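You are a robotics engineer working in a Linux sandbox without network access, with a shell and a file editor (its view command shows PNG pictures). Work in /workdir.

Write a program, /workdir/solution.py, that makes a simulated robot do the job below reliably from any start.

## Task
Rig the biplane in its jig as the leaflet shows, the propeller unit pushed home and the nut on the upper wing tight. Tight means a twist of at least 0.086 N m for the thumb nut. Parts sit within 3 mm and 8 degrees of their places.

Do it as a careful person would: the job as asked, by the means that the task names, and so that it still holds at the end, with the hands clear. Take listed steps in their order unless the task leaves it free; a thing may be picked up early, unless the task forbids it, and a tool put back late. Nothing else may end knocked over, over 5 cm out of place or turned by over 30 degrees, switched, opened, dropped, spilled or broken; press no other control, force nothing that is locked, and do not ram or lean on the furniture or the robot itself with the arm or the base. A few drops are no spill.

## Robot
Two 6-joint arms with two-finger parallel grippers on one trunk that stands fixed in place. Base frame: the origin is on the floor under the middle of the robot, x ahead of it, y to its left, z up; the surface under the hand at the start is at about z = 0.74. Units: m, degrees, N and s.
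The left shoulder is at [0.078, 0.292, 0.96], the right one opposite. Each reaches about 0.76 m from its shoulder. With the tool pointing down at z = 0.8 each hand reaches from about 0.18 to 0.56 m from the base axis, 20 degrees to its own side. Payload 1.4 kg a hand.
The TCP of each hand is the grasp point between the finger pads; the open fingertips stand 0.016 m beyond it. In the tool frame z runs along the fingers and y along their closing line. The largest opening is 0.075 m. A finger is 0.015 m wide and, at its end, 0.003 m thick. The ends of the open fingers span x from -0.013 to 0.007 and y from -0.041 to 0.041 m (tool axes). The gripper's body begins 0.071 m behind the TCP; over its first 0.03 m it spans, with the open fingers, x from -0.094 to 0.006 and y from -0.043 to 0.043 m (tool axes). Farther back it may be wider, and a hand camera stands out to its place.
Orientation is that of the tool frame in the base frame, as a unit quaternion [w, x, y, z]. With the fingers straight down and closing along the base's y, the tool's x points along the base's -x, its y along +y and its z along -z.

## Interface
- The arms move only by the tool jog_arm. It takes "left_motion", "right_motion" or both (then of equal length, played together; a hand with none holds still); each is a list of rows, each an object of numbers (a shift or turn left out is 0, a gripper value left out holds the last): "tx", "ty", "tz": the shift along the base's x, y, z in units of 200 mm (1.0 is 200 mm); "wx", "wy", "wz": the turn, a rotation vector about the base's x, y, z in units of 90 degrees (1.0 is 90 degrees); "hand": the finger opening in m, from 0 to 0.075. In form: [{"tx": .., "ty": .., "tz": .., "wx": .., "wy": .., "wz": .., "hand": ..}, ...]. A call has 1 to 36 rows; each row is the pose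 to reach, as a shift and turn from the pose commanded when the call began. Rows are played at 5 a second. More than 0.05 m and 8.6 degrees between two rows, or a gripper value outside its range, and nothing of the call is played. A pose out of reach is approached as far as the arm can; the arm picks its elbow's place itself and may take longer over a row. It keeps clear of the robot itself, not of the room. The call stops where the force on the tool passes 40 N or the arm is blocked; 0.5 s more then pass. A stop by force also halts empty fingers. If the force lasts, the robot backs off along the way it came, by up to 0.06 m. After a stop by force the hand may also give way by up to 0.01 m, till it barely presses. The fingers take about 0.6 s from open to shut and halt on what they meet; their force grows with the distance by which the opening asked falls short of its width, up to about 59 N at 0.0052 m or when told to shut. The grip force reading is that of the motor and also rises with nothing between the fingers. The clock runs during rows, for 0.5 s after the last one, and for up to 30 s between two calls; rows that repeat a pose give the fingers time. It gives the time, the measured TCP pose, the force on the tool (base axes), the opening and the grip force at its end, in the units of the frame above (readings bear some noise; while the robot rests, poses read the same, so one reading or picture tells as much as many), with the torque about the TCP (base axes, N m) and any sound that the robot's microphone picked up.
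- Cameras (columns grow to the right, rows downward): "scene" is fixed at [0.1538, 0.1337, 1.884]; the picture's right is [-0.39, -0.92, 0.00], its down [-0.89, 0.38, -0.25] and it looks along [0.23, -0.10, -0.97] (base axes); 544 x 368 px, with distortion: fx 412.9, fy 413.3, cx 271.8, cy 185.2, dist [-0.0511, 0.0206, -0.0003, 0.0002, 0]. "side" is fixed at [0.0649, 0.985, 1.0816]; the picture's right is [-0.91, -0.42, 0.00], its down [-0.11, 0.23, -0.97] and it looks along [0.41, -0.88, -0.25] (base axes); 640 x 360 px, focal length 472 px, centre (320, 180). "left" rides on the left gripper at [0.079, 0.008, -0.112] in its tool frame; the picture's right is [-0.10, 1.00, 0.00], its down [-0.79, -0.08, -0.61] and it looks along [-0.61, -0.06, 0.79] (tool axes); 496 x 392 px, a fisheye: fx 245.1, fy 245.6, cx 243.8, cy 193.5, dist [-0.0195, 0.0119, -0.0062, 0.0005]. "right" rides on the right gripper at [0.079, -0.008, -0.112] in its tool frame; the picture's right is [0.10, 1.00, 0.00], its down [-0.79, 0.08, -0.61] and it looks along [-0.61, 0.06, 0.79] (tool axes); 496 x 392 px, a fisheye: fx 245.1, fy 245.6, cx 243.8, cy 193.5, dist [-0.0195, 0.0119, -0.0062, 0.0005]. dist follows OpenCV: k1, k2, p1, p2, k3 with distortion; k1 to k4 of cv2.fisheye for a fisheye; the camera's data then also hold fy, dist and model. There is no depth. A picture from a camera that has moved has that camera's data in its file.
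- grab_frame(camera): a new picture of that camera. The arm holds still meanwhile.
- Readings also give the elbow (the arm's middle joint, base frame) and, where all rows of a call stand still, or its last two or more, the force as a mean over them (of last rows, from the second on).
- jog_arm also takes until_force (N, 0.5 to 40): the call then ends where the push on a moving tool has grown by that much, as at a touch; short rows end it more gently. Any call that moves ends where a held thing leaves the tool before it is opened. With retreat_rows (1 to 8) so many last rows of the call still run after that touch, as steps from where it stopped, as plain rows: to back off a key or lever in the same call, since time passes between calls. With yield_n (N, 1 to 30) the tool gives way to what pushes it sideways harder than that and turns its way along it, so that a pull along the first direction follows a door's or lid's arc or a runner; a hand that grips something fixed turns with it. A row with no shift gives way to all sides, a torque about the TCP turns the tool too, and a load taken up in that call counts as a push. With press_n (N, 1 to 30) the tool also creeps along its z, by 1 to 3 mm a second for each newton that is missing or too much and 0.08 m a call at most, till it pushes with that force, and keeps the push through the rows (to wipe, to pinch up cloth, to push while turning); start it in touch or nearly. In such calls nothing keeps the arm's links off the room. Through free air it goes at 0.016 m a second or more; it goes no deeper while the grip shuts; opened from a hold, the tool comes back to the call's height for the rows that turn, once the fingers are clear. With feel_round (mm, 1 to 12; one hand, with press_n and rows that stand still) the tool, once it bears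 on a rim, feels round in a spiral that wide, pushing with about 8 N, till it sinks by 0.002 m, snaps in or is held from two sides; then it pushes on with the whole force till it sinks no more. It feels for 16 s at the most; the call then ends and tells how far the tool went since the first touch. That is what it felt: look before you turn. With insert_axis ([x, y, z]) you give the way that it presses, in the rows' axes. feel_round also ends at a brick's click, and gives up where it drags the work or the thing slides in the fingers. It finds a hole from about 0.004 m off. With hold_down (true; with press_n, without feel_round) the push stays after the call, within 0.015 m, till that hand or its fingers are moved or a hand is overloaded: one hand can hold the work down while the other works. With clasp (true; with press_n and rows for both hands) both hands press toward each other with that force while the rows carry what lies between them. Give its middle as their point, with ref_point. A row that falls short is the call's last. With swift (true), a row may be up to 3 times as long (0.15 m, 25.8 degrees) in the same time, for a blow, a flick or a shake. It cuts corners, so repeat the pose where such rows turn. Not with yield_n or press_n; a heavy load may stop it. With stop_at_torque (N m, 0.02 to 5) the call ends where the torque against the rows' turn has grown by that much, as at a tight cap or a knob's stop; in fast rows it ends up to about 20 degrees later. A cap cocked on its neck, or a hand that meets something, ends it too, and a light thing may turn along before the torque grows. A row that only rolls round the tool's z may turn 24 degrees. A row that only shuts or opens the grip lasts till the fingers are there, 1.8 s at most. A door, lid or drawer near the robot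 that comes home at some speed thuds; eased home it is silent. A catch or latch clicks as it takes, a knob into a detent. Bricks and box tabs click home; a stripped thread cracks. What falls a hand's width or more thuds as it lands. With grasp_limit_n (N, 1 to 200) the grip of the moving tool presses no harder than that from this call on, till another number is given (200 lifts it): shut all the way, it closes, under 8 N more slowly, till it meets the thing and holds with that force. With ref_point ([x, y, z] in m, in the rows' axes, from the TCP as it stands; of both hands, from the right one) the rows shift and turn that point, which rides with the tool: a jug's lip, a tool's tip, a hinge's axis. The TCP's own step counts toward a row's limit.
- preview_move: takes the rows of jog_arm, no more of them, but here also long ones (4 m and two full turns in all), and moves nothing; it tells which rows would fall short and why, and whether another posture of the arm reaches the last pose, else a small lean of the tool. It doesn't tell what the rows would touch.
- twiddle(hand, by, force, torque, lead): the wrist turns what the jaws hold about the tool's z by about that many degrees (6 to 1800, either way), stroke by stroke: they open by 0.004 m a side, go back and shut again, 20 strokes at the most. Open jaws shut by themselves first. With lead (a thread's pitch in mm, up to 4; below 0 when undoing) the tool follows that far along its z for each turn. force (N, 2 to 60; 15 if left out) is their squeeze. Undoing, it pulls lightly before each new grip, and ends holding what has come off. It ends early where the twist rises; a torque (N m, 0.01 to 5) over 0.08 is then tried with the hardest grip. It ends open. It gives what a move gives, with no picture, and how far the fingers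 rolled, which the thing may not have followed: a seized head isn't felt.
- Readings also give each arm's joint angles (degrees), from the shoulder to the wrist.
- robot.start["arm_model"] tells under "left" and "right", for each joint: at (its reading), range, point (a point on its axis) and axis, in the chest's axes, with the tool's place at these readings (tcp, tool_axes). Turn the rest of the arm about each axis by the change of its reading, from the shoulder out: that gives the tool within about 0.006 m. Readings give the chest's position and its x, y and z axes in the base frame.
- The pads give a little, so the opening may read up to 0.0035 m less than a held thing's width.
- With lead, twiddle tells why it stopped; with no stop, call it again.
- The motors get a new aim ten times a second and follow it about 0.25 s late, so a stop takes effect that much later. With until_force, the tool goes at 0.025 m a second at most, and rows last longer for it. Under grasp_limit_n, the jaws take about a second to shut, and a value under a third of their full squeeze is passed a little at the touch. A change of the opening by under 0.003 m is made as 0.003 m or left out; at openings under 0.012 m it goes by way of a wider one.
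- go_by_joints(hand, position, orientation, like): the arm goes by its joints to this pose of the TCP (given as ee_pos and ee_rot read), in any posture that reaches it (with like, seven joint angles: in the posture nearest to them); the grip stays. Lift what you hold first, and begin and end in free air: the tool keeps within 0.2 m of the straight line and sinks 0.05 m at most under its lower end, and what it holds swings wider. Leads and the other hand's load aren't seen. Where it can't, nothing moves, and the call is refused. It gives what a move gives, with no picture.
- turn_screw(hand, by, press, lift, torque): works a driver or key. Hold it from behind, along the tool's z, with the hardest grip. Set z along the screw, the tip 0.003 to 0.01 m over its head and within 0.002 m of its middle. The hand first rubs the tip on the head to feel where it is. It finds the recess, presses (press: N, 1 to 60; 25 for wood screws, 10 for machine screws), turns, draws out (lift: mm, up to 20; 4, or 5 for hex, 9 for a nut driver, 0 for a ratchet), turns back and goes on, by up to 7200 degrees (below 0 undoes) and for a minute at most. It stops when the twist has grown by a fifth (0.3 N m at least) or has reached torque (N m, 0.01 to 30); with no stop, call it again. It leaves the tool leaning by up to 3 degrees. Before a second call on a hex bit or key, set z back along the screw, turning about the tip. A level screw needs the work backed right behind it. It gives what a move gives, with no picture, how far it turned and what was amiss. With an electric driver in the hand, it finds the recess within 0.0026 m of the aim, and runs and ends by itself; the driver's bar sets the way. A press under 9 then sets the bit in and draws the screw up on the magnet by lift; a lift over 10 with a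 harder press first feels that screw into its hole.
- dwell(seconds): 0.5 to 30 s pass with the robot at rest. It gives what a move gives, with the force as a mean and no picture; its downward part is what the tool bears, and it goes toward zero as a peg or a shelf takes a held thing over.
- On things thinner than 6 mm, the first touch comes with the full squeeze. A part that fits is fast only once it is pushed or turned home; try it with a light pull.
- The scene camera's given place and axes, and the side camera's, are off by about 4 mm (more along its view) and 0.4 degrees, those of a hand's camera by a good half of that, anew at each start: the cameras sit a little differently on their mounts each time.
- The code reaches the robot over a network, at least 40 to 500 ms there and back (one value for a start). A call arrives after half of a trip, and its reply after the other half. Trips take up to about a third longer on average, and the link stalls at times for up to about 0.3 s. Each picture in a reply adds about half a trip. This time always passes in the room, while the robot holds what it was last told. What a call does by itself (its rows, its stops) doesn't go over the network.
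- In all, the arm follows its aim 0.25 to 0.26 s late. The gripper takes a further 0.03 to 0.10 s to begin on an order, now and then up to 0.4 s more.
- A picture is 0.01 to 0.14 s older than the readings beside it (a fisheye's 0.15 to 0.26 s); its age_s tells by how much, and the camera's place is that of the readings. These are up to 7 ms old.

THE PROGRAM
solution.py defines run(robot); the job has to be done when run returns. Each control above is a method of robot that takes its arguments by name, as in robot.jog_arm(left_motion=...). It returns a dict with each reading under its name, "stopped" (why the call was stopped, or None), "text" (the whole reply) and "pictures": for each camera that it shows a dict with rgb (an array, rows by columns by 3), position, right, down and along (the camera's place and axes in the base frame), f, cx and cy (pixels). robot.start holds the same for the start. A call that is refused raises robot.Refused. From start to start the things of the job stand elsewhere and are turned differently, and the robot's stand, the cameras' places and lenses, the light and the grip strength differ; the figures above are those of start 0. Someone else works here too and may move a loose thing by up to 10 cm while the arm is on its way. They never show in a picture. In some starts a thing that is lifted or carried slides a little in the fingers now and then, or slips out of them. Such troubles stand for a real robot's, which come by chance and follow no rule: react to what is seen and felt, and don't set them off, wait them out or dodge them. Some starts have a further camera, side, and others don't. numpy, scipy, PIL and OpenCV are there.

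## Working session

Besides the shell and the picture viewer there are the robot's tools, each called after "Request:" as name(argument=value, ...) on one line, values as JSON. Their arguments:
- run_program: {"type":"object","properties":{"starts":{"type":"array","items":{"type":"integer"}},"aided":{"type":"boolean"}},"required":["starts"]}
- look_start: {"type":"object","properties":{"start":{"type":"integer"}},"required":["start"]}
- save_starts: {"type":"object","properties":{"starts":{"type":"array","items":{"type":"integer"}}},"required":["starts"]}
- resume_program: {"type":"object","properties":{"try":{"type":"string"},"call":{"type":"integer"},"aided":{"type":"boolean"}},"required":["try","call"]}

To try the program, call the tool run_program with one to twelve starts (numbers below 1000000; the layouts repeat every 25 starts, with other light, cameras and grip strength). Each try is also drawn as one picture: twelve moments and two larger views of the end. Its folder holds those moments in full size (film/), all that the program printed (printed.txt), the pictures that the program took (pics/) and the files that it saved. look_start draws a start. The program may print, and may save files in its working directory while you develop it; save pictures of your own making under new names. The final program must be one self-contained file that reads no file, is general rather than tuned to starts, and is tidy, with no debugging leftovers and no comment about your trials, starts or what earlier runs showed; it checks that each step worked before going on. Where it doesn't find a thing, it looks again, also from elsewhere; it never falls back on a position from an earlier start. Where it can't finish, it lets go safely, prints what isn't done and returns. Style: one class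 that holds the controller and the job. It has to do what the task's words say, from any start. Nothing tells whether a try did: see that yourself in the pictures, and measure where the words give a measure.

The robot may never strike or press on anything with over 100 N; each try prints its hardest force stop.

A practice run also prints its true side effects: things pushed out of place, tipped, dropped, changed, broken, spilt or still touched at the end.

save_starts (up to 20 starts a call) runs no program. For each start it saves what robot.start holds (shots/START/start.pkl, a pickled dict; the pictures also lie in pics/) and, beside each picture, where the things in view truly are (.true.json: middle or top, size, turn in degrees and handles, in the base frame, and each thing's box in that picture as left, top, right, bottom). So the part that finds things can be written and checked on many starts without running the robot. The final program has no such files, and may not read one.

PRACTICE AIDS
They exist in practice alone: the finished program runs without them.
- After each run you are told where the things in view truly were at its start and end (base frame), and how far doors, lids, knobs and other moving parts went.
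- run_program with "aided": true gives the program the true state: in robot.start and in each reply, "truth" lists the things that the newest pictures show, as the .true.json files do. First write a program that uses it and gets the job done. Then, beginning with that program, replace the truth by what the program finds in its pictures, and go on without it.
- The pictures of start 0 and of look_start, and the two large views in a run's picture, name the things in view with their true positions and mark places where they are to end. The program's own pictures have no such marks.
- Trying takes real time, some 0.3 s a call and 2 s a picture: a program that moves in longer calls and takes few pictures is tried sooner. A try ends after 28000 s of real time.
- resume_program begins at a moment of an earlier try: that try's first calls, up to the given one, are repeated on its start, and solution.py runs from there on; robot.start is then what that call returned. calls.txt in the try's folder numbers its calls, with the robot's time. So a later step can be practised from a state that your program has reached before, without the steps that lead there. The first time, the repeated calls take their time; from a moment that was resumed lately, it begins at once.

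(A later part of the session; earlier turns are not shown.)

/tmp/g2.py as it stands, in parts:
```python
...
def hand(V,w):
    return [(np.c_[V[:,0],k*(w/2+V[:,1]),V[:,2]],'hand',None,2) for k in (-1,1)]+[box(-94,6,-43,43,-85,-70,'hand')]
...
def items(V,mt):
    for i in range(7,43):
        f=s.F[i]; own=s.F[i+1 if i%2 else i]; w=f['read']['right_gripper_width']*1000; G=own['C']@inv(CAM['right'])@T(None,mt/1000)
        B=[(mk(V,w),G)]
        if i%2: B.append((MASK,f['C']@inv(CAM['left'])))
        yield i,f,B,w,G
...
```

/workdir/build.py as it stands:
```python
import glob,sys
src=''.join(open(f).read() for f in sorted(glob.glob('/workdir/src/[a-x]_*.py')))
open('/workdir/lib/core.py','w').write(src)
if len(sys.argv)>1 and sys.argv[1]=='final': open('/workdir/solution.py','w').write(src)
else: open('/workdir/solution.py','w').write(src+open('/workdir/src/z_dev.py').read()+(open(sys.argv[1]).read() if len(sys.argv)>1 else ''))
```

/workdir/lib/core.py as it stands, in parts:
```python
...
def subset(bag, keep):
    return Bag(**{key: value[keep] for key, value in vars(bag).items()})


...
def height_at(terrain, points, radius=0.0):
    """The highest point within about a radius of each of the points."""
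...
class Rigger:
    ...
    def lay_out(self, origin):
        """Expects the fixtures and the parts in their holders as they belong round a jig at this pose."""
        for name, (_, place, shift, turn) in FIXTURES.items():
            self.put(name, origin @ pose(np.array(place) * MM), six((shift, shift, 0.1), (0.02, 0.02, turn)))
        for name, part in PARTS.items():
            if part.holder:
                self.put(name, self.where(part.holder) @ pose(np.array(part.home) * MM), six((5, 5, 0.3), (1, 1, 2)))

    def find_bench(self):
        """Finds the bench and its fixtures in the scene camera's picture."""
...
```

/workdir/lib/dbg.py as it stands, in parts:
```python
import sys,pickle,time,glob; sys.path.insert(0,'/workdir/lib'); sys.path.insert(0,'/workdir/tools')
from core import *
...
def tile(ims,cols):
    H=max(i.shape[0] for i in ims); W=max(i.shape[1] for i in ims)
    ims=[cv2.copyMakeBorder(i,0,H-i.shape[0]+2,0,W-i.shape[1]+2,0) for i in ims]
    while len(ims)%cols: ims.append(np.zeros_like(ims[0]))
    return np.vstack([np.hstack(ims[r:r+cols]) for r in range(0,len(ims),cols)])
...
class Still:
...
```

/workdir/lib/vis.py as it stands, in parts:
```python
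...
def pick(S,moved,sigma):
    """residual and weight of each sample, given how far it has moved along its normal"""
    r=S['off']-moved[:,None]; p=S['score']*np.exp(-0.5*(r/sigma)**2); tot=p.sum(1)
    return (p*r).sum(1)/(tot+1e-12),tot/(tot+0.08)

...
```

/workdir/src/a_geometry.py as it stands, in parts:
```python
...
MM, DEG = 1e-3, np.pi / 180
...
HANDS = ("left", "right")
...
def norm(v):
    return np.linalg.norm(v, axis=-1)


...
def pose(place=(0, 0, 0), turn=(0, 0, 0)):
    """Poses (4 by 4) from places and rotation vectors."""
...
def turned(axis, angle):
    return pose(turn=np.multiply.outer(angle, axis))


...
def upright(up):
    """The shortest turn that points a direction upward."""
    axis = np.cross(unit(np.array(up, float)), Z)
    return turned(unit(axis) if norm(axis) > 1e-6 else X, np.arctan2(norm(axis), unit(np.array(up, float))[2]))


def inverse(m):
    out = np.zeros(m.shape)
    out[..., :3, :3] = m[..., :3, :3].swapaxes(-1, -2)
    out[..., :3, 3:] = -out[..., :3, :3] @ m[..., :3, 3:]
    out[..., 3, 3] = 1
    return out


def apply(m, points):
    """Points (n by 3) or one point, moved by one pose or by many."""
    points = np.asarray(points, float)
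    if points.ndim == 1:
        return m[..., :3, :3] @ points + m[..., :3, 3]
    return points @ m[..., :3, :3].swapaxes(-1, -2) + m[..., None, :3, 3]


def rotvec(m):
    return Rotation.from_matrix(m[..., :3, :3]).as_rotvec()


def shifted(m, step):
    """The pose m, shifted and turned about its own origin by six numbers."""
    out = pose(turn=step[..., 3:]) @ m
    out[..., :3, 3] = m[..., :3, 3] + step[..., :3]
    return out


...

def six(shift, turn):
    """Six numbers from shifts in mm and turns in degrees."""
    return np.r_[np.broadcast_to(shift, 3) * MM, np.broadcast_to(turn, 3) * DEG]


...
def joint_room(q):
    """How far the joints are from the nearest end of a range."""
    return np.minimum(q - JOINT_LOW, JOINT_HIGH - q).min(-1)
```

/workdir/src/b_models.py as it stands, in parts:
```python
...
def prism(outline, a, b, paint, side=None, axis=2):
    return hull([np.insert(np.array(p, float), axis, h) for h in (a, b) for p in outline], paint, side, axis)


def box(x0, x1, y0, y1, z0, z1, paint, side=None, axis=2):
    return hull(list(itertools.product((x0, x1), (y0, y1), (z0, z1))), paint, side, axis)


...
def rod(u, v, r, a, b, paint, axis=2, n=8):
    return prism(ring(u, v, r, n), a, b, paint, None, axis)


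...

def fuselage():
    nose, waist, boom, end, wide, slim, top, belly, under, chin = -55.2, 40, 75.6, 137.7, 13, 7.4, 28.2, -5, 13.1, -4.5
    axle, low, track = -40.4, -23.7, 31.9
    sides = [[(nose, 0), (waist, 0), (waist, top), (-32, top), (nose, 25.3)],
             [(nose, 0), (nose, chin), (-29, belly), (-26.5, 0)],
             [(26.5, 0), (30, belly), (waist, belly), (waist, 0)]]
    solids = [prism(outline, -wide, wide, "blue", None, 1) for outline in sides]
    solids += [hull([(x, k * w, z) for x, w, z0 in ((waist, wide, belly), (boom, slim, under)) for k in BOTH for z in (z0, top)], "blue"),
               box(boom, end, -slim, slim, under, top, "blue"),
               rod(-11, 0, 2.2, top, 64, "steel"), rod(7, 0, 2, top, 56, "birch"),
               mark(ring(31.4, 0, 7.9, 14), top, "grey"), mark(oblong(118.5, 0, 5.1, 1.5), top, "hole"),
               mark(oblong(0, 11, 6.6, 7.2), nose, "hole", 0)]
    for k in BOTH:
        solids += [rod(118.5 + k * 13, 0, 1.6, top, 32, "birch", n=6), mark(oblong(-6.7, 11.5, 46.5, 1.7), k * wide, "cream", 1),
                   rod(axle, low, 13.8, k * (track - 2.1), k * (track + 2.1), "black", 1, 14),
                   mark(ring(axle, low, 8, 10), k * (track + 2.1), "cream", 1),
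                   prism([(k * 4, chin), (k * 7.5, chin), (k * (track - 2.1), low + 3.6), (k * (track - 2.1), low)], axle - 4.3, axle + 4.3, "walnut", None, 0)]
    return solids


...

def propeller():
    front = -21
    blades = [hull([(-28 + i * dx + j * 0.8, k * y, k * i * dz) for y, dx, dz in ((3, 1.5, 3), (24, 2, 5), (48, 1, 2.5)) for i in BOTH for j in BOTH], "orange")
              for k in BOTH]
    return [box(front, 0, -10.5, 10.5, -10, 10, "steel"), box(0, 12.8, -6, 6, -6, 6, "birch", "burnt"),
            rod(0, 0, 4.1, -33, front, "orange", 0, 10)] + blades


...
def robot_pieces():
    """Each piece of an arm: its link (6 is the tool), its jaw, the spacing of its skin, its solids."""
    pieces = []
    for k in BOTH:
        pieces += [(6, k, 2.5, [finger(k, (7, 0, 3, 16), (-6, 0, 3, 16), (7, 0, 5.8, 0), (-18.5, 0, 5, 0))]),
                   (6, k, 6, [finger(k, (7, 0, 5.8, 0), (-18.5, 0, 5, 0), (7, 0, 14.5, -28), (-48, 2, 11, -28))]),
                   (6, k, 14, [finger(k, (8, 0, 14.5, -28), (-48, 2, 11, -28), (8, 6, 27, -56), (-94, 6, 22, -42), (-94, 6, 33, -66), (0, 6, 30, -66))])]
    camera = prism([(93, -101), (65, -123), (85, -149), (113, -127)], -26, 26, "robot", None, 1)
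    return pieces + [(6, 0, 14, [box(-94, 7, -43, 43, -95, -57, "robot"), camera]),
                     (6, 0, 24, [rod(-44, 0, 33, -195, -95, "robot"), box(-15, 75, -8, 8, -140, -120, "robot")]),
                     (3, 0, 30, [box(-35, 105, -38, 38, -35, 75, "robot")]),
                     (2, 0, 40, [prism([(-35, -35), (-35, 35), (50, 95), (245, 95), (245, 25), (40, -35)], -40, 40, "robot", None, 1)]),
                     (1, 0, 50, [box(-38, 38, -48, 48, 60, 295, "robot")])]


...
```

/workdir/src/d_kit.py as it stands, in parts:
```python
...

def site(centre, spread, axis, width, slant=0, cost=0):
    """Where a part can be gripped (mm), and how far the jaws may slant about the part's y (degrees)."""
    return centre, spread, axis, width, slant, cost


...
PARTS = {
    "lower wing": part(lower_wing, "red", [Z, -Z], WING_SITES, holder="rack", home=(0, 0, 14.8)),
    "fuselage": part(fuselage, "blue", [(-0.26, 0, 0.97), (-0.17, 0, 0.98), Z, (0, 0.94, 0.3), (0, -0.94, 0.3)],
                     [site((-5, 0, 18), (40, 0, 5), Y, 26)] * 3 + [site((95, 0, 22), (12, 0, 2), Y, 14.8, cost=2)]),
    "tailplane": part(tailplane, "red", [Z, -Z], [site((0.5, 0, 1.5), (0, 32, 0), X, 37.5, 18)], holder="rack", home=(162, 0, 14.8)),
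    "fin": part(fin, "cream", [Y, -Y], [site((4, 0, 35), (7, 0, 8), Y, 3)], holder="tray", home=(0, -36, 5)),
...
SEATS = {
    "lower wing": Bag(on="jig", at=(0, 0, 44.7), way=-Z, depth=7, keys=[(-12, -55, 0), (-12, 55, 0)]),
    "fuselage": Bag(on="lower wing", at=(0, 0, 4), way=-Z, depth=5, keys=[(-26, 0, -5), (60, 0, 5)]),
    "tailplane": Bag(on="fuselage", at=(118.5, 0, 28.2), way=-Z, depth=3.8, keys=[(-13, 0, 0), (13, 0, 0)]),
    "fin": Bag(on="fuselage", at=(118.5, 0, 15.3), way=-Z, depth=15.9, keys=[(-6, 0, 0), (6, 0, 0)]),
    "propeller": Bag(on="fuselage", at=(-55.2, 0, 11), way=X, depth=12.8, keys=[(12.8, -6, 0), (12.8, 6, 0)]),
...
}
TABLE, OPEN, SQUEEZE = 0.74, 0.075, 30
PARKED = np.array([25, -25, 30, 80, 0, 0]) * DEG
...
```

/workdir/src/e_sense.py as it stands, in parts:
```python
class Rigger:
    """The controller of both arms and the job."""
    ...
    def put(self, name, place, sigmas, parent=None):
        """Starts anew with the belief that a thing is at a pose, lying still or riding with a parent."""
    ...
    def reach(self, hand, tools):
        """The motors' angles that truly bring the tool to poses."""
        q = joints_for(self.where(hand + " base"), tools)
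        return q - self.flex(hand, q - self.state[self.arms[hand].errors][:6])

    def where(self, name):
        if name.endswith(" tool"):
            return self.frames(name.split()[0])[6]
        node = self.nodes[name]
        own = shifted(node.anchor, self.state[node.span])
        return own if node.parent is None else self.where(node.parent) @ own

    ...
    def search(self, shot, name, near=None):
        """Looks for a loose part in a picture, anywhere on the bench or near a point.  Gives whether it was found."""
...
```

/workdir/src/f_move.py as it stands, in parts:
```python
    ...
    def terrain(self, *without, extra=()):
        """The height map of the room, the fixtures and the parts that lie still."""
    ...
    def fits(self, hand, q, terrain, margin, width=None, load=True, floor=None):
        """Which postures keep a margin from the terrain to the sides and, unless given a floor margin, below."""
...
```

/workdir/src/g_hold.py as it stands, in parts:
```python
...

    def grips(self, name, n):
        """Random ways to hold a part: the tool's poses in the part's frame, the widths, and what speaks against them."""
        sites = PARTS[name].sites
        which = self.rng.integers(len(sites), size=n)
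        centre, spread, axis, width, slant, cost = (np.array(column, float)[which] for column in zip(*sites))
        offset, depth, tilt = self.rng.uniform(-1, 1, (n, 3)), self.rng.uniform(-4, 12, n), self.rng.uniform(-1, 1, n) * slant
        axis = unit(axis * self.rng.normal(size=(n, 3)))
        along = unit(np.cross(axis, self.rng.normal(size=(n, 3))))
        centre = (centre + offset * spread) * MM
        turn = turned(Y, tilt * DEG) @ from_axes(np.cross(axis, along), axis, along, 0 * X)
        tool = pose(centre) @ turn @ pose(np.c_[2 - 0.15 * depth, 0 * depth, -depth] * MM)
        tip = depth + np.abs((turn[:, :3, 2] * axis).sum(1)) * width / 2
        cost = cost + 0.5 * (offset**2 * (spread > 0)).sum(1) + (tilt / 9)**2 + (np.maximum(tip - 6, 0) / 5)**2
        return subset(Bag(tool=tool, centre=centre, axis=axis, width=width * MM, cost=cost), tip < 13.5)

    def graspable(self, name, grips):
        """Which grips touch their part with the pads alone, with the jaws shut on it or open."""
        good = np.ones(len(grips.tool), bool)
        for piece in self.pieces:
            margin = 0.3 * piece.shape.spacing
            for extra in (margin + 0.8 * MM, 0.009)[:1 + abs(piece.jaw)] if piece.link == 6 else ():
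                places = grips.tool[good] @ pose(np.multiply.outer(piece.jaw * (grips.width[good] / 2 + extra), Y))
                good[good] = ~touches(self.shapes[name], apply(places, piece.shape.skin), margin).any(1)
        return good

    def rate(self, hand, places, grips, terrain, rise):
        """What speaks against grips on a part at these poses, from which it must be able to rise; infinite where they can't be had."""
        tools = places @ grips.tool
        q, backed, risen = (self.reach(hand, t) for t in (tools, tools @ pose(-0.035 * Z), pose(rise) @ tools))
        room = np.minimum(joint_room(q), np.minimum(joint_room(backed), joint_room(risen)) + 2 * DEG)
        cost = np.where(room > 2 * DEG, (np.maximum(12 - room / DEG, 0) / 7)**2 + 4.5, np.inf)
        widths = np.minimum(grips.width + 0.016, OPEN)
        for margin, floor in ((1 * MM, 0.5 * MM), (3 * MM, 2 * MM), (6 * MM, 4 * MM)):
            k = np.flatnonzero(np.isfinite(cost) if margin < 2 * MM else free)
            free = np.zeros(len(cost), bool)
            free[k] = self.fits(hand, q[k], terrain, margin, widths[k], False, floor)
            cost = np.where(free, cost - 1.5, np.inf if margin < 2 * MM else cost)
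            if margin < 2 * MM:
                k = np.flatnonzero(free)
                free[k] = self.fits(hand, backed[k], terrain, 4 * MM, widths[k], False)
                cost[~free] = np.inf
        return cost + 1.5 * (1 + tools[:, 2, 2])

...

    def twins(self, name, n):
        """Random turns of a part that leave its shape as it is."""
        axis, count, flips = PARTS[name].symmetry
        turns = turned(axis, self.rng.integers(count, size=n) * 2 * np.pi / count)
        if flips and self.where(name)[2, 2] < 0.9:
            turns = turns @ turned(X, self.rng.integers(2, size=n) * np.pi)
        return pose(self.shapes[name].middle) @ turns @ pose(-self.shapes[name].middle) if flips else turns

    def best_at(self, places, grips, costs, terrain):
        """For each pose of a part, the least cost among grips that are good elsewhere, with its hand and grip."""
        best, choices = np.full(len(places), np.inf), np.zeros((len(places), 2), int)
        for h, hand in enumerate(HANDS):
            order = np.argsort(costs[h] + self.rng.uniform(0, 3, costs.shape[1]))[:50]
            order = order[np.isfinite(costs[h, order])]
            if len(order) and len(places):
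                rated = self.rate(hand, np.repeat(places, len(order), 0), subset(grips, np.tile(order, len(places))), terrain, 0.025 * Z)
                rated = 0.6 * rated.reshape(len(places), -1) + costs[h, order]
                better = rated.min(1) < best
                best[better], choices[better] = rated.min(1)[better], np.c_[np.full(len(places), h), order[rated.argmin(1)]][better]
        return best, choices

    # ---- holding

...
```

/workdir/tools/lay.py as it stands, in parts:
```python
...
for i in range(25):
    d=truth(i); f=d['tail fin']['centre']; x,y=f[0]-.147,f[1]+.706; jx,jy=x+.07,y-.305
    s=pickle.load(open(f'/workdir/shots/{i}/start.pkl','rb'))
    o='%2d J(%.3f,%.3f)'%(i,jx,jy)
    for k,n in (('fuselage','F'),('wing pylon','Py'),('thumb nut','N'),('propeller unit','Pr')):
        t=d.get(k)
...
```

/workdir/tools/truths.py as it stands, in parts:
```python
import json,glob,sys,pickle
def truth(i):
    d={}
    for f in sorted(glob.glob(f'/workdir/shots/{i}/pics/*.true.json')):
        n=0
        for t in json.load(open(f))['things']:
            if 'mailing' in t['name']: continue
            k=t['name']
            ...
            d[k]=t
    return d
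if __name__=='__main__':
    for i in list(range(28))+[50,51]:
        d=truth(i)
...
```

View /workdir/v/a.png

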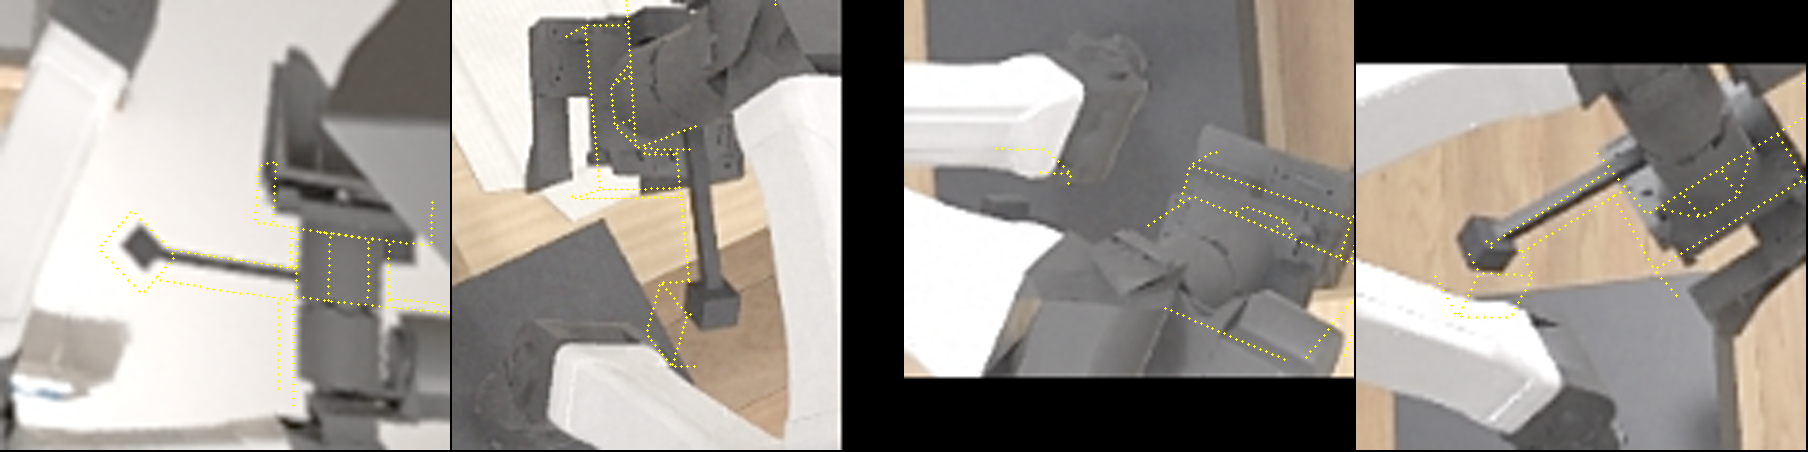

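```bash
cd /workdir && python3 - <<'EOF'
p='/workdir/src/b_models.py'; s=open(p).read()
a=s.index('    camera = prism('); b=s.index('                     (3, 0, 30')
s=s[:a]+'''    camera = prism([(88, -105), (70, -119), (84, -137), (102, -123)], -19, 19, "robot", None, 1)
    return pieces + [(6, 0, 14, [box(-94, 7, -43, 43, -95, -57, "robot")]), (6, 0, 7, [camera]),
                     (6, 0, 12, [box(-15, 80, -10, 10, -133, -118, "robot")]), (6, 0, 24, [rod(-44, 0, 33, -195, -95, "robot")]),
'''+s[b:]
open(p,'w').write(s)
p='/workdir/src/g_hold.py'; s=open(p).read()
a=s.index('    def rate(self'); b=s.index('    def twins(self')
s=s[:a]+'''    def rate(self, hand, tools, widths, terrain, rise=0.025 * Z):
        """What speaks against gripping at these poses, from which the tool must be able to rise; infinite where it can't be done."""
        costs, q = np.full(len(tools), np.inf), self.reach(hand, tools)
        k = np.flatnonzero((joint_room(q) > 2 * DEG) & (tools[:, 2, 2] < 0.3))
        tools, q, widths = tools[k], q[k], np.minimum(widths[k] + 0.016, OPEN)
        backed, risen = self.reach(hand, tools @ pose(-0.03 * Z)), self.reach(hand, pose(rise) @ tools)
        room = np.minimum(joint_room(q), np.minimum(joint_room(backed), joint_room(risen)) + 2 * DEG)
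        cost, free = (np.maximum(12 - room / DEG, 0) / 7)**2 + 1.5 * (1 + tools[:, 2, 2]) + 3, room > 2 * DEG
        free[free] = self.fits(hand, q[free], terrain, 1 * MM, widths[free], False, 0.5 * MM)
        free[free] = self.fits(hand, backed[free], terrain, 2.5 * MM, widths[free], False)
        cost[~free] = np.inf
        for margin, floor in ((3 * MM, 2 * MM), (6 * MM, 4 * MM)):
            free[free] = self.fits(hand, q[free], terrain, margin, widths[free], False, floor)
            cost -= 1.5 * free
        costs[k] = cost
        return costs

    def spots(self, name, terrain):
        """Free places where a part can be put down for a while."""
        n, shape, part = 4000, self.shapes[name], PARTS[name]
        if part.holder == "tray":
            sockets = [strut for strut in ("left strut", "right strut") if strut not in self.fitted and strut != name]
            return np.array([self.seat_of(strut) for strut in sockets]).reshape(-1, 4, 4)
        if part.holder == "rack":
            places = self.where("rack") @ pose(self.rng.uniform((-8, -8, 14.8), (15, 8, 14.8), (30, 3)) * MM, self.rng.normal(size=(30, 1)) * 5 * DEG * Z)
            return places[:30 * (name == "tailplane")]
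        standing = upright(part.ups[0])
        points = apply(standing, shape.skin)
        feet = points[points[:, 2] < points[:, 2].min() + 1.2 * MM]
        spots = self.rng.uniform((-0.14, -0.45, 0), (0.2, 0.3, 0), (n, 3)) - points[:, 2].min() * Z
        places = self.where("jig") @ pose(spots, self.rng.uniform(-np.pi, np.pi, (n, 1)) * Z)
        soles, level = apply(places, feet), self.where("bench")[2, 3]
        around = np.stack([height_at(terrain, soles + 0.007 * step) for step in (X, -X, Y, -Y)], -1) - level
        on_bench = apply(inverse(self.where("bench")), soles)[..., 0].min(1) > self.shapes["bench"].corners[:, 0].min() + 0.014
        good = on_bench & (np.ptp(around, axis=2).max(1) < 1.5 * MM) & (around.min((1, 2)) > -2 * MM) & (around.max((1, 2)) < 6.5 * MM)
        places, lift = places[good], around[good].max((1, 2))
        places[:, 2, 3] += lift
        body = apply(places, points)
        clear = (np.maximum(body[..., 2] - 2 * MM, (level + lift + 1.5 * MM)[:, None]) > height_at(terrain, body, 0.014)).all(1)
        return (places[clear] @ standing)[:90]

    def seat_of(self, name):
        on = SEATS[name].on
        return (self.where(on) if on in self.fitted + ["jig"] else self.seat_of(on)) @ pose(np.array(SEATS[name].at) * MM)

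    def in_the_way(self, name, of):
        """Whether a part lies where another is to go."""
        points, there = apply(self.where(name), self.shapes[name].skin), apply(self.seat_of(of), self.shapes[of].skin)
        gaps, nearest = cKDTree(there[:, :2]).query(points[:, :2])
        return ((gaps < 0.03) & (points[:, 2] > there[nearest, 2] - 0.022)).any()

    def plan(self, name, early=False):
        """Chooses a hand and a grip that take a part to its seat or else to a spot from where that can be done.

        Early, it reckons with the parts that are to be fitted before this one."""
        seat, here, goal = SEATS[name], self.where(name), self.seat_of(name)
        first = [other for other in list(PARTS)[:list(PARTS).index(name)] if other not in self.fitted and early]
        seated = [(self.shapes[other], self.seat_of(other)) for other in first]
        now, later = self.terrain(name), self.terrain(name, *first, extra=seated)
        grips = self.grips(name, 30000)
        twins = self.twins(name, len(grips.tool))
        way_out = -goal[:3, :3] @ seat.way * (seat.depth + 12) * MM
        takes = 0.6 * np.array([self.rate(hand, here @ grips.tool, grips.width, now) for hand in HANDS])
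        puts = np.array([self.rate(hand, goal @ twins @ grips.tool, grips.width, later, way_out) for hand in HANDS])
        k = np.flatnonzero(np.isfinite(np.minimum(takes, puts).min(0)))
        grips.cost[k[~self.graspable(name, subset(grips, k))]] = np.inf
        direct = takes + puts + grips.cost
        for h, k in enumerate(np.isfinite(direct) if first else ()):
            direct[h, k] += 0.6 * self.rate(HANDS[h], here @ grips.tool[k], grips.width[k], later) - takes[h, k]
        direct += np.inf if any(self.in_the_way(name, other) for other in first) else 0
        h, i = np.unravel_index(direct.argmin(), direct.shape)
        best = Bag(cost=direct[h, i], hand=HANDS[h], grip=subset(grips, i), twin=twins[i], spot=None)
        takes, puts = takes + grips.cost, puts + grips.cost
        if best.cost > puts.min() + takes.min() + 4 or np.isinf(best.cost):
            spots = self.spots(name, self.terrain(name, extra=seated))
            (downs, choices), (ups, _) = self.best_at(spots, grips, takes, now), self.best_at(spots, grips, puts, later)
            totals = downs + np.minimum(ups, 30 + 3 * norm(rotvec(spots @ inverse(goal))) if len(spots) else 0) + 3
            if totals.min(initial=np.inf) < best.cost:
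                h, i = choices[totals.argmin()]
                best = Bag(cost=totals.min(), hand=HANDS[h], grip=subset(grips, i), twin=np.eye(4), spot=spots[totals.argmin()])
        return best if np.isfinite(best.cost) else None

'''+s[b:]
s=s.replace('''rated = self.rate(hand, np.repeat(places, len(order), 0), subset(grips, np.tile(order, len(places))), terrain, 0.025 * Z)''','''rated = self.rate(hand, (places[:, None] @ grips.tool[order]).reshape(-1, 4, 4), np.tile(grips.width[order], len(places)), terrain)''')
s=s.replace("self.rng.uniform(0, 3, costs.shape[1]))[:50]","self.rng.uniform(0, 4, costs.shape[1]))[:6000 // (len(places) + 10)]")
open(p,'w').write(s)
EOF
python3 build.py; cat > /tmp/pl.py <<'EOF'
import sys; sys.path.insert(0,'/workdir/lib')
from dbg import *
from truths import truth
def setup(i):
    r=Rigger(Still(i)); shot=r.find_bench(); tr=truth(i); f=tr['tail fin']['centre']; J=np.array([f[0]-.077,f[1]+.401,.74])
    ok=r.search(shot,'fuselage'); F=r.where('fuselage'); L=inverse(r.where('jig'))@r.where('leaflet'); L[0,3]=min(L[0,3],.26)
    r.lay_out(pose(J)); r.put('leaflet',pose(J)@L,six(1,1))
    for n,k in(('fuselage','fuselage'),('propeller','propeller unit'),('pylon','wing pylon'),('nut','thumb nut')):
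        t=tr[k]; m=turned(Z,(t['yaw']+90)*DEG)
        if n=='fuselage' and ok: m=F
        elif t['tilt']>60: m=m@turned(X,90*DEG)
        m[:3,3]=t['centre']-m[:3,:3]@r.shapes[n].middle
        if n=='fuselage' and ok: m[:3,3]=F[:3,3]; m[:2,3]+=(t['centre']-apply(F,r.shapes[n].middle))[:2]
        r.put(n,m,six(1,1))
    return r
def show(r,n,p):
    if p is None: return '%s NONE'%n[:3]
    t=(r.seat_of(n)@p.twin if p.spot is None else p.spot)@p.grip.tool
    return '%s %s%s %.0f L%.0f'%(n[:3],p.hand[0],'' if p.spot is None else '>SPOT',p.cost,np.degrees(np.arccos(-t[2,2])))
if __name__=='__main__':
  for i in map(int,sys.argv[1:]):
    r=setup(i); t=time.time(); o=[]
    for n in('fuselage','propeller','pylon','nut'):
        p=r.plan(n,True)
        if p is None or p.spot is not None: o.append('early '+show(r,n,p))
        if p and p.spot is not None: r.put(n,p.spot,six(1,1))
    for n in PARTS:
        for k in range(3):
            p=r.plan(n); o.append(show(r,n,p))
            if p is None or p.spot is None: break
            r.put(n,p.spot,six(1,1))
        r.put(n,r.seat_of(n),six(1,1)); r.fitted.append(n)
    print(i,'|'.join(o),'%.0fs'%(time.time()-t),flush=True)
EOF
export OMP_NUM_THREADS=1 OPENBLAS_NUM_THREADS=1; (timeout 550 python3 /tmp/pl.py 0 2 4 6 8 10 12 14 16 > /tmp/o1 2>&1 &) ; timeout 550 python3 /tmp/pl.py 1 3 5 7 9 11 13 15 22 > /tmp/o2 2>&1; sleep 5; cat /tmp/o1 /tmp/o2
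```

```text
0 early fus l>SPOT 3 L32|early nut r>SPOT 12 L28|low l 1 L1|fus l 0 L1|tai l>SPOT 33 L1|tai l>SPOT 8 L4|tai l 4 L17|fin r>SPOT 3 L15|fin l 0 L24|pro r 2 L39|pyl l 0 L10|lef r 2 L66|rig r 0 L13|upp l 0 L2|nut l 4 L1 53s
2 early fus r>SPOT 3 L4|low l 1 L10|fus r 0 L3|tai l>SPOT 10 L6|tai r 5 L33|fin r 0 L27|pro r 2 L27|pyl r 2 L36|lef r 0 L11|rig r 0 L6|upp l 1 L25|nut r 4 L10 51s
4 early fus r>SPOT 3 L2|early pyl NONE|early nut r>SPOT 9 L4|low l 1 L1|fus r 0 L2|tai l 6 L41|fin r 0 L16|pro r 2 L25|pyl NONE|lef r 0 L5|rig r 0 L0|upp l 1 L40|nut r 3 L0 58s
6 early fus r>SPOT 3 L2|early nut NONE|low l 1 L1|fus r 0 L13|tai l>SPOT 9 L7|tai l>SPOT 9 L4|tai r 5 L55|fin r 1 L39|pro r 2 L23|pyl r 0 L15|lef r 0 L33|rig r 0 L3|upp l 1 L11|nut NONE 62s
8 early fus NONE|low l 1 L10|fus NONE|tai l>SPOT 9 L5|tai l>SPOT 11 L4|tai l>SPOT 34 L8|fin r 1 L39|pro r 2 L38|pyl r 0 L19|lef r 0 L33|rig r 0 L4|upp l 1 L10|nut r 4 L14 50s
10 early fus l>SPOT 3 L3|early pyl NONE|early nut r>SPOT 10 L1|low l 0 L3|fus r 0 L14|tai l 5 L24|fin r 1 L38|pro r 2 L23|pyl NONE|lef r 1 L39|rig r 0 L1|upp l 1 L8|nut r 4 L11 59s
12 early fus r>SPOT 3 L31|early nut r>SPOT 9 L5|low l 1 L1|fus r 0 L13|tai l>SPOT 11 L7|tai l>SPOT 7 L4|tai r 4 L55|fin r 0 L32|pro r 2 L23|pyl r 2 L43|lef r 0 L22|rig r 0 L3|upp l 1 L11|nut r 4 L10 59s
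14 early fus r>SPOT 3 L20|early pyl NONE|early nut NONE|low l 1 L25|fus r 0 L10|tai l>SPOT 8 L3|tai r 7 L56|fin r 1 L33|pro r 2 L35|pyl NONE|lef r 0 L21|rig r 0 L5|upp l 1 L29|nut NONE 58s
1 early fus r>SPOT 3 L5|early pyl l>SPOT 3 L6|low l 1 L4|fus r 0 L1|tai l 4 L28|fin r 0 L29|pro r 2 L21|pyl l 0 L1|lef r 0 L24|rig r 0 L2|upp l 1 L16|nut l 4 L3 47s
3 early fus r>SPOT 3 L2|low l 1 L3|fus l 0 L3|tai l>SPOT 34 L6|tai l>SPOT 34 L6|tai l>SPOT 34 L9|fin r>SPOT 3 L13|fin l 0 L23|pro r 2 L31|pyl l 0 L1|lef r 2 L66|rig r 0 L13|upp l 1 L3|nut l 4 L3 63s
5 early fus l>SPOT 3 L1|low l 1 L3|fus l 0 L3|tai l 6 L8|fin r 1 L50|pro r 2 L32|pyl r 2 L36|lef r 1 L59|rig r 0 L5|upp l 1 L2|nut r 6 L19 53s
7 early fus r>SPOT 3 L15|early nut NONE|low l 1 L2|fus r 0 L1|tai l>SPOT 8 L5|tai r 4 L37|fin r 0 L19|pro r 2 L21|pyl r 0 L16|lef r 0 L4|rig r 0 L1|upp l 1 L9|nut NONE 60s
9 early fus r>SPOT 4 L43|low l 1 L10|fus r 0 L3|tai l>SPOT 11 L6|tai l 9 L28|fin r 0 L32|pro r 2 L25|pyl r 1 L23|lef r 0 L20|rig r 0 L4|upp l 1 L19|nut r 4 L13 61s
11 early fus r>SPOT 3 L3|early nut NONE|low l 1 L4|fus r 0 L10|tai l 5 L34|fin r 0 L28|pro r 2 L24|pyl r 3 L53|lef r 0 L23|rig r 0 L4|upp l 1 L7|nut NONE 55s
13 early fus r>SPOT 3 L2|early nut NONE|low l 1 L1|fus r 0 L13|tai l>SPOT 9 L7|tai l>SPOT 9 L4|tai r 5 L55|fin r 1 L39|pro r 2 L23|pyl r 1 L38|lef r 0 L33|rig r 0 L3|upp l 1 L11|nut NONE 64s
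15 low l 0 L6|fus r 1 L51|tai l>SPOT 8 L0|tai l 5 L14|fin r 1 L51|pro r 2 L25|pyl l 0 L5|lef r 1 L47|rig r 0 L5|upp l 1 L5|nut r 4 L15 45s
22 early fus NONE|early nut NONE|low l 1 L1|fus NONE|tai l>SPOT 7 L8|tai r 6 L43|fin r 0 L34|pro r 2 L23|pyl r 0 L18|lef r 0 L21|rig r 0 L6|upp l 1 L18|nut NONE 45s
```

```bash
cd /workdir && python3 - <<'EOF'
p='/workdir/src/g_hold.py'; s=open(p).read()
a=s.index('    def grips(self'); b=s.index('    def graspable(self')
s=s[:a]+'''    def grips(self, name, u):
        """Ways to hold a part, made from numbers between -1 and 1: the tool's poses in the part's frame, and what speaks against them."""
        sites = PARTS[name].sites
        centre, spread, yaw, count, width, slant, cost = (np.array(column, float)[pick(u[:, 0], len(sites))] for column in zip(*sites))
        centre, depth, tilt = (centre + u[:, 1:4] * spread) * MM, 4.5 + 8.5 * u[:, 4], u[:, 5] * slant
        aligned = turned(Z, (yaw + 360 * pick(u[:, 6], count) / count) * DEG) @ turned(Y, np.pi * (1 + 0.8 * u[:, 7]))
        turn, axis = turned(Y, tilt * DEG) @ aligned, aligned[:, :3, 1]
        tool = pose(centre) @ turn @ pose(np.c_[2 - 0.15 * depth + 3 * u[:, 8], 0 * depth, -depth] * MM)
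        tip = depth + np.abs((turn[:, :3, 2] * axis).sum(1)) * width / 2
        cost = cost + 0.5 * (u[:, 1:4]**2 * (spread > 0)).sum(1) + (tilt / 9)**2 + (np.maximum(tip - 7, 0) / 4)**2 + 0.5 * u[:, 8]**2
        return Bag(tool=tool, centre=centre, axis=axis, width=width * MM, cost=np.where(tip < 13.5, cost, np.inf))

'''+s[b:]
a=s.index('    def rate(self'); b=s.index('    def spots(self')
s=s[:a]+'''    def rate(self, hand, tools, widths, end):
        """What speaks against having the tool at these poses at one end of a carry; 100 or more where it can't be done."""
        q, backed, risen = (self.reach(hand, t) for t in (tools, tools @ pose(-0.03 * Z), pose(end.rise) @ tools))
        room, widths = np.minimum(joint_room(q), np.minimum(joint_room(backed), joint_room(risen)) + 2 * DEG), np.minimum(widths + 0.016, OPEN)
        cost, free = (np.clip(12 - room / DEG, 0, 14) / 7)**2 + 1.5 * (1 + tools[:, 2, 2]) + 3, room > 2 * DEG
        free[free] = self.fits(hand, q[free], end.terrain, 1 * MM, widths[free], False, 0.5 * MM)
        free[free] = self.fits(hand, backed[free], end.terrain, 2.5 * MM, widths[free], False)
        cost += 100 * ~free
        for margin, floor in ((3 * MM, 1.7 * MM), (6 * MM, 3 * MM)):
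            free[free] = self.fits(hand, q[free], end.terrain, margin, widths[free], False, floor)
            cost -= 1.5 * free
        return cost

    def carries(self, name, start, end):
        """Searches, for each pair of poses at the two ends of a carry, the best hand and grip; all found, the best first."""
        shape, (axis, count, flips), pairs = self.shapes[name], PARTS[name].symmetry, max(len(start.places), len(end.places))
        u, found = self.rng.uniform(-1, 1, (20000, 19)), None
        for spread in (0.3, 0.2, 0.12, 0.06, 0):
            c = self.grips(name, u)
            c.u, c.hand, c.pair, c.twin = u, pick(u[:, 9], 2), pick(u[:, 10], pairs), turned(axis, 2 * np.pi * pick(u[:, 11], count) / count)
            if flips:
                flipped = turned(X, np.pi * pick(u[:, 12], 2) * (abs(self.where(name)[2, 2]) < 0.9))
                c.twin = pose(shape.middle) @ c.twin @ flipped @ pose(-shape.middle)
            for key, side, tilt in (("start", start, u[:, 13:16]), ("end", end, u[:, 16:19])):
                places = side.places[c.pair % len(side.places)] @ (c.twin if key == "end" else np.eye(4))
                askew = shifted(places @ pose(c.centre), np.c_[0 * tilt, tilt**3 * side.slack * DEG]) @ pose(-c.centre)
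                if key == "end":
                    askew[:, 2, 3] += apply(places, shape.corners)[..., 2].min(1) - apply(askew, shape.corners)[..., 2].min(1)
                vars(c)[key], c.cost = askew, c.cost + 3 * (tilt**6).sum(1) * (side.slack > 0)
            for h, hand in enumerate(HANDS):
                for key in ("start", "end"):
                    k = np.flatnonzero((c.hand == h) & np.isfinite(c.cost))
                    tools = vars(c)[key][k] @ c.tool[k]
                    c.cost[k[(joint_room(self.reach(hand, tools)) < 0) | (tools[:, 2, 2] > 0.3)]] = np.inf
            c = subset(c, np.flatnonzero(np.isfinite(c.cost))[:1500])
            c = subset(c, self.graspable(name, c))
            for h, hand in enumerate(HANDS):
                k = c.hand == h
                c.cost[k] += self.rate(hand, c.start[k] @ c.tool[k], c.width[k], start) + self.rate(hand, c.end[k] @ c.tool[k], c.width[k], end)
            found = c if found is None else Bag(**{key: np.concatenate([value, vars(found)[key]]) for key, value in vars(c).items()})
            found = subset(found, np.argsort(found.cost))
            u = self.rng.uniform(-1, 1, (6000, 19))
            if len(found.cost):
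                elite = found.u[np.argsort(found.cost + self.rng.uniform(0, 20 * spread, len(found.cost)))[:80]]
                mutants = np.clip(self.rng.choice(elite, len(u)) + spread * self.rng.normal(size=u.shape) * self.rng.random((len(u), 1)) * 1.5, -1, 1)
                u = np.where(self.rng.random(u.shape) < 0.05 + 0.5 * (np.arange(19) == 10), u, mutants)
        return subset(found, found.cost < 100)

'''+s[b:]
a=s.index('    def plan(self'); b=s.index('    # ---- holding')
s=s[:a]+'''    def plan(self, name, early=False):
        """Chooses a carry that takes a part to its seat or else to a spot from where that can be done.

        Early, it reckons with the parts that are to be fitted before this one."""
        part, seat, goal = PARTS[name], SEATS[name], self.seat_of(name)
        first = [other for other in list(PARTS)[:list(PARTS).index(name)] if other not in self.fitted and early]
        seated = [(self.shapes[other], self.seat_of(other)) for other in first]
        now, later = self.terrain(name), self.terrain(name, *first, extra=seated)

        def end(places, terrain, slack=part.slack, rise=0.025 * Z):
            return Bag(places=places.reshape(-1, 4, 4), terrain=terrain, slack=slack, rise=rise)

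        last, choices = end(goal, later, seat.slack, -goal[:3, :3] @ seat.way * (seat.depth + 12) * MM), []
        if not any(self.in_the_way(name, other) for other in first):
            direct = self.carries(name, end(self.where(name), later), last)
            choices += [Bag(**vars(subset(direct, 0)), total=direct.cost[0], spot=False)] if len(direct.cost) else []
        spots = self.spots(name, self.terrain(name, extra=seated)) if not choices or choices[0].total > 7 else []
        if len(spots):
            onward = 40 + 3 * norm(rotvec(spots @ inverse(goal)))
            ups = self.carries(name, end(spots, later), last)
            np.minimum.at(onward, ups.pair, ups.cost)
            good = np.flatnonzero(onward < onward.min() + 4)
            downs = self.carries(name, end(self.where(name), now), end(spots[good], now))
            if not len(downs.cost):
                good, downs = np.arange(len(spots)), self.carries(name, end(self.where(name), now), end(spots, now))
            totals = 0.6 * downs.cost + onward[good[downs.pair]] + 2
            choices += [Bag(**vars(subset(downs, totals.argmin())), total=totals.min(), spot=True)] if len(totals) else []
        return min(choices, key=lambda choice: choice.total, default=None)

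'''+s[b:]
s=s.replace("return (places[clear] @ standing)[:90]","return (places[clear] @ standing)[:60]")
s=s.replace("(30, 3)) * MM, self.rng.normal(size=(30, 1)) * 5 * DEG * Z)\n            return places[:30 *","(8, 3)) * MM, self.rng.normal(size=(8, 1)) * 5 * DEG * Z)\n            return places[:8 *")
open(p,'w').write(s)
p='/workdir/src/a_geometry.py'; s=open(p).read()
s=s.replace('''def six(shift''','''def pick(u, count):
    """Whole numbers under a count from numbers between -1 and 1."""
    return np.minimum((u + 1) / 2 * count, count - 1).astype(int)


def six(shift''')
open(p,'w').write(s)
p='/workdir/src/d_kit.py'; s=open(p).read()
a=s.index('def site('); b=s.index('TABLE, OPEN')
s=s[:a]+'''def site(centre, spread, yaw, width, slant=0, cost=0, count=2):
    """Where a part can be gripped (mm), the closing line's angle from y, and how far it may slant about y (degrees)."""
    return centre, spread, yaw, count, width, slant, cost


def part(model, paint, ups, sites, symmetry=(Z, 1, False), slack=0, holder=None, home=None):
    """A part: the ways it lies, its grips, its symmetry (axis, count, whether it flips), the tilt that it shrugs off, its holder."""
    return Bag(model=model, paint=paint, ups=ups, sites=sites, symmetry=symmetry, slack=slack, holder=holder, home=home)


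def seat(on, at, depth, keys, way=-Z, slack=0):
    """A part's seat: on what and where it is, how deep the way in goes, and the points that have to meet their mates (mm)."""
    return Bag(on=on, at=at, depth=depth, keys=keys, way=way, slack=slack)


WING_SITES = [site((0, 0, 2), (0, 85, 0), 90, 52, 12)]
STRUT_SITES = [site((0, 0, 42), (3, 0, 12), 0, 3)]
PARTS = {
    "lower wing": part(lower_wing, "red", [Z, -Z], WING_SITES, holder="rack", home=(0, 0, 14.8)),
    "fuselage": part(fuselage, "blue", [(-0.26, 0, 0.97), (-0.17, 0, 0.98), Z, (0, 0.94, 0.3), (0, -0.94, 0.3)],
                     [site((-5, 0, 18), (40, 0, 6), 0, 26)] * 3 + [site((100, 0, 22), (22, 0, 3), 0, 14.8, cost=2)], slack=12),
    "tailplane": part(tailplane, "red", [Z, -Z], [site((0.5, 0, 1.5), (0, 32, 0), 90, 37.5, 18)], holder="rack", home=(162, 0, 14.8)),
    "fin": part(fin, "cream", [Y, -Y], [site((4, 0, 35), (7, 0, 9), 0, 3)], holder="tray", home=(0, -36, 5)),
    "propeller": part(propeller, "orange", [Z, -Z], [site((-11, 0, 1), (5, 0, 5), 0, 21)], (X, 2, False), 12),
    "pylon": part(pylon, "birch", [Z, Y, X], [site((0, 0, 11), (10, 0, 7), 0, 12), site((0, 0, 11), (0, 3, 7), 90, 34, cost=1)], (Z, 2, True), 14),
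    "left strut": part(strut, "walnut", [Y], STRUT_SITES, (Z, 2, False), holder="tray", home=(0, 36, 5)),
    "right strut": part(strut, "walnut", [Y], STRUT_SITES, (Z, 2, False), holder="tray", home=(0, 0, 5)),
    "upper wing": part(upper_wing, "cream", [Z, -Z], WING_SITES, holder="rack", home=(82, 0, 14.8)),
    "nut": part(nut, "yellow", [Z, Y], [site((0, 0, 6.5), (0, 0, 4.5), 0, 19, count=120)], (Z, 120, True), 25),
}
SEATS = {
    "lower wing": seat("jig", (0, 0, 44.7), 7, [(-12, -55, 0), (-12, 55, 0)]),
    "fuselage": seat("lower wing", (0, 0, 4), 5, [(-26, 0, -5), (60, 0, 5)]),
    "tailplane": seat("fuselage", (118.5, 0, 28.2), 3.8, [(-13, 0, 0), (13, 0, 0)], slack=3),
    "fin": seat("fuselage", (118.5, 0, 15.3), 15.9, [(-6, 0, 0), (6, 0, 0)]),
    "propeller": seat("fuselage", (-55.2, 0, 11), 12.8, [(12.8, -6, 0), (12.8, 6, 0)], X),
    "pylon": seat("fuselage", (-2, 0, 28.2), 35.8, [(-9, 0, 0), (9, 0, 0)]),
    "left strut": seat("lower wing", (-2, 95.8, 4), 6.9, [(-7, 0, 0), (7, 0, 0)]),
    "right strut": seat("lower wing", (-2, -95.8, 4), 6.9, [(-7, 0, 0), (7, 0, 0)]),
    "upper wing": seat("fuselage", (-2, 0, 50.2), 13.8, [(-9, 0, 0), (9, 0, 0), (0, -60, 0), (0, 60, 0)]),
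    "nut": seat("fuselage", (-11, 0, 54.2), 9.8, [(0, 0, 0)]),
}
'''+s[b:]
open(p,'w').write(s)
s=open('/tmp/pl.py').read()
s=s.replace("t=(r.seat_of(n)@p.twin if p.spot is None else p.spot)@p.grip.tool","t=p.end@p.tool").replace("p.hand[0],'' if p.spot is None else '>SPOT',p.cost","'lr'[p.hand],'>SPOT'*p.spot,p.total")
s=s.replace("p.spot is not None","p.spot").replace("p.spot is None","not p.spot").replace("r.put(n,p.spot,six(1,1))","drop(r,n,p)")
s=s.replace("def show(","""def drop(r,n,p):
    m=p.end.copy()
    if PARTS[n].slack:
        m=m@inverse(p.twin); mid=apply(m,r.shapes[n].middle); m=upright(m[:3,:3]@np.array(PARTS[n].ups[0],float))@m; m[:3,3]+=mid-apply(m,r.shapes[n].middle)
        P=apply(m,r.shapes[n].skin); m[2,3]+=(height_at(r.terrain(n),P)-P[:,2]).max()
    r.put(n,m,six(1,1))
def show(""")
open('/tmp/pl.py','w').write(s)
EOF
python3 build.py; export OMP_NUM_THREADS=1 OPENBLAS_NUM_THREADS=1; (timeout 550 python3 /tmp/pl.py 0 4 6 8 10 14 16 > /tmp/o1 2>&1 &) ; timeout 550 python3 /tmp/pl.py 3 7 9 11 13 22 24 > /tmp/o2 2>&1; sleep 15; cat /tmp/o1 /tmp/o2
```

```text
0 early fus r>SPOT 2 L8|low l 0 L7|fus l 0 L13|tai l>SPOT 9 L6|tai l 5 L7|fin r 5 L57|pro r 2 L23|pyl l 0 L2|lef r 2 L65|rig r 0 L12|upp l 0 L1|nut r 2 L30 82s
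4 early fus r>SPOT 2 L8|early pyl NONE|low l 0 L12|fus r 0 L5|tai l 5 L50|fin r 0 L16|pro r 2 L26|pyl NONE|lef r 0 L3|rig r 0 L0|upp l 0 L6|nut r 3 L43 105s
6 early fus r>SPOT 2 L5|low l 0 L1|fus r 0 L12|tai l 9 L43|fin r 1 L40|pro r 2 L24|pyl r 0 L14|lef r 1 L33|rig r 0 L2|upp l 0 L8|nut r 3 L39 91s
8 early fus NONE|low l 0 L1|fus NONE|tai l>SPOT 42 L2|tai l>SPOT 42 L1|tai r 6 L58|fin r 1 L39|pro r 2 L21|pyl r 0 L16|lef r 0 L33|rig r 0 L4|upp l 0 L7|nut r 1 L12 125s
10 early fus l>SPOT 2 L1|low l 0 L7|fus l 0 L6|tai l 4 L30|fin r 1 L38|pro r 2 L18|pyl r 3 L49|lef r 1 L38|rig r 0 L1|upp l 0 L1|nut r 2 L16 81s
3 early fus r>SPOT 2 L4|low l 0 L3|fus l 0 L13|tai l>SPOT 10 L0|tai l 6 L6|fin r 5 L57|pro r 2 L20|pyl l 0 L10|lef r 2 L65|rig r 0 L12|upp l 0 L3|nut l 1 L3 89s
7 early fus r>SPOT 2 L23|low l 0 L6|fus r 0 L9|tai l 5 L47|fin r 0 L16|pro r 2 L18|pyl r 0 L11|lef r 0 L2|rig r 0 L0|upp l 0 L6|nut r 5 L74 84s
9 early fus r>SPOT 3 L43|low l 0 L3|fus r 0 L7|tai l>SPOT 6 L4|tai r 5 L54|fin r 0 L33|pro r 2 L39|pyl r 1 L24|lef r 0 L20|rig r 0 L4|upp l 0 L6|nut r 2 L18 94s
11 early fus r>SPOT 2 L4|low l 0 L0|fus r 0 L10|tai l 4 L31|fin r 0 L29|pro r 2 L24|pyl r 3 L55|lef r 0 L22|rig r 0 L1|upp l 0 L4|nut NONE 100s
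13 early fus r>SPOT 2 L2|low l 0 L3|fus r 0 L11|tai l>SPOT 11 L0|tai l>SPOT 8 L1|tai r 4 L57|fin r 1 L39|pro r 2 L23|pyl r 1 L36|lef r 0 L32|rig r 0 L2|upp l 0 L7|nut r 3 L57 96s
```

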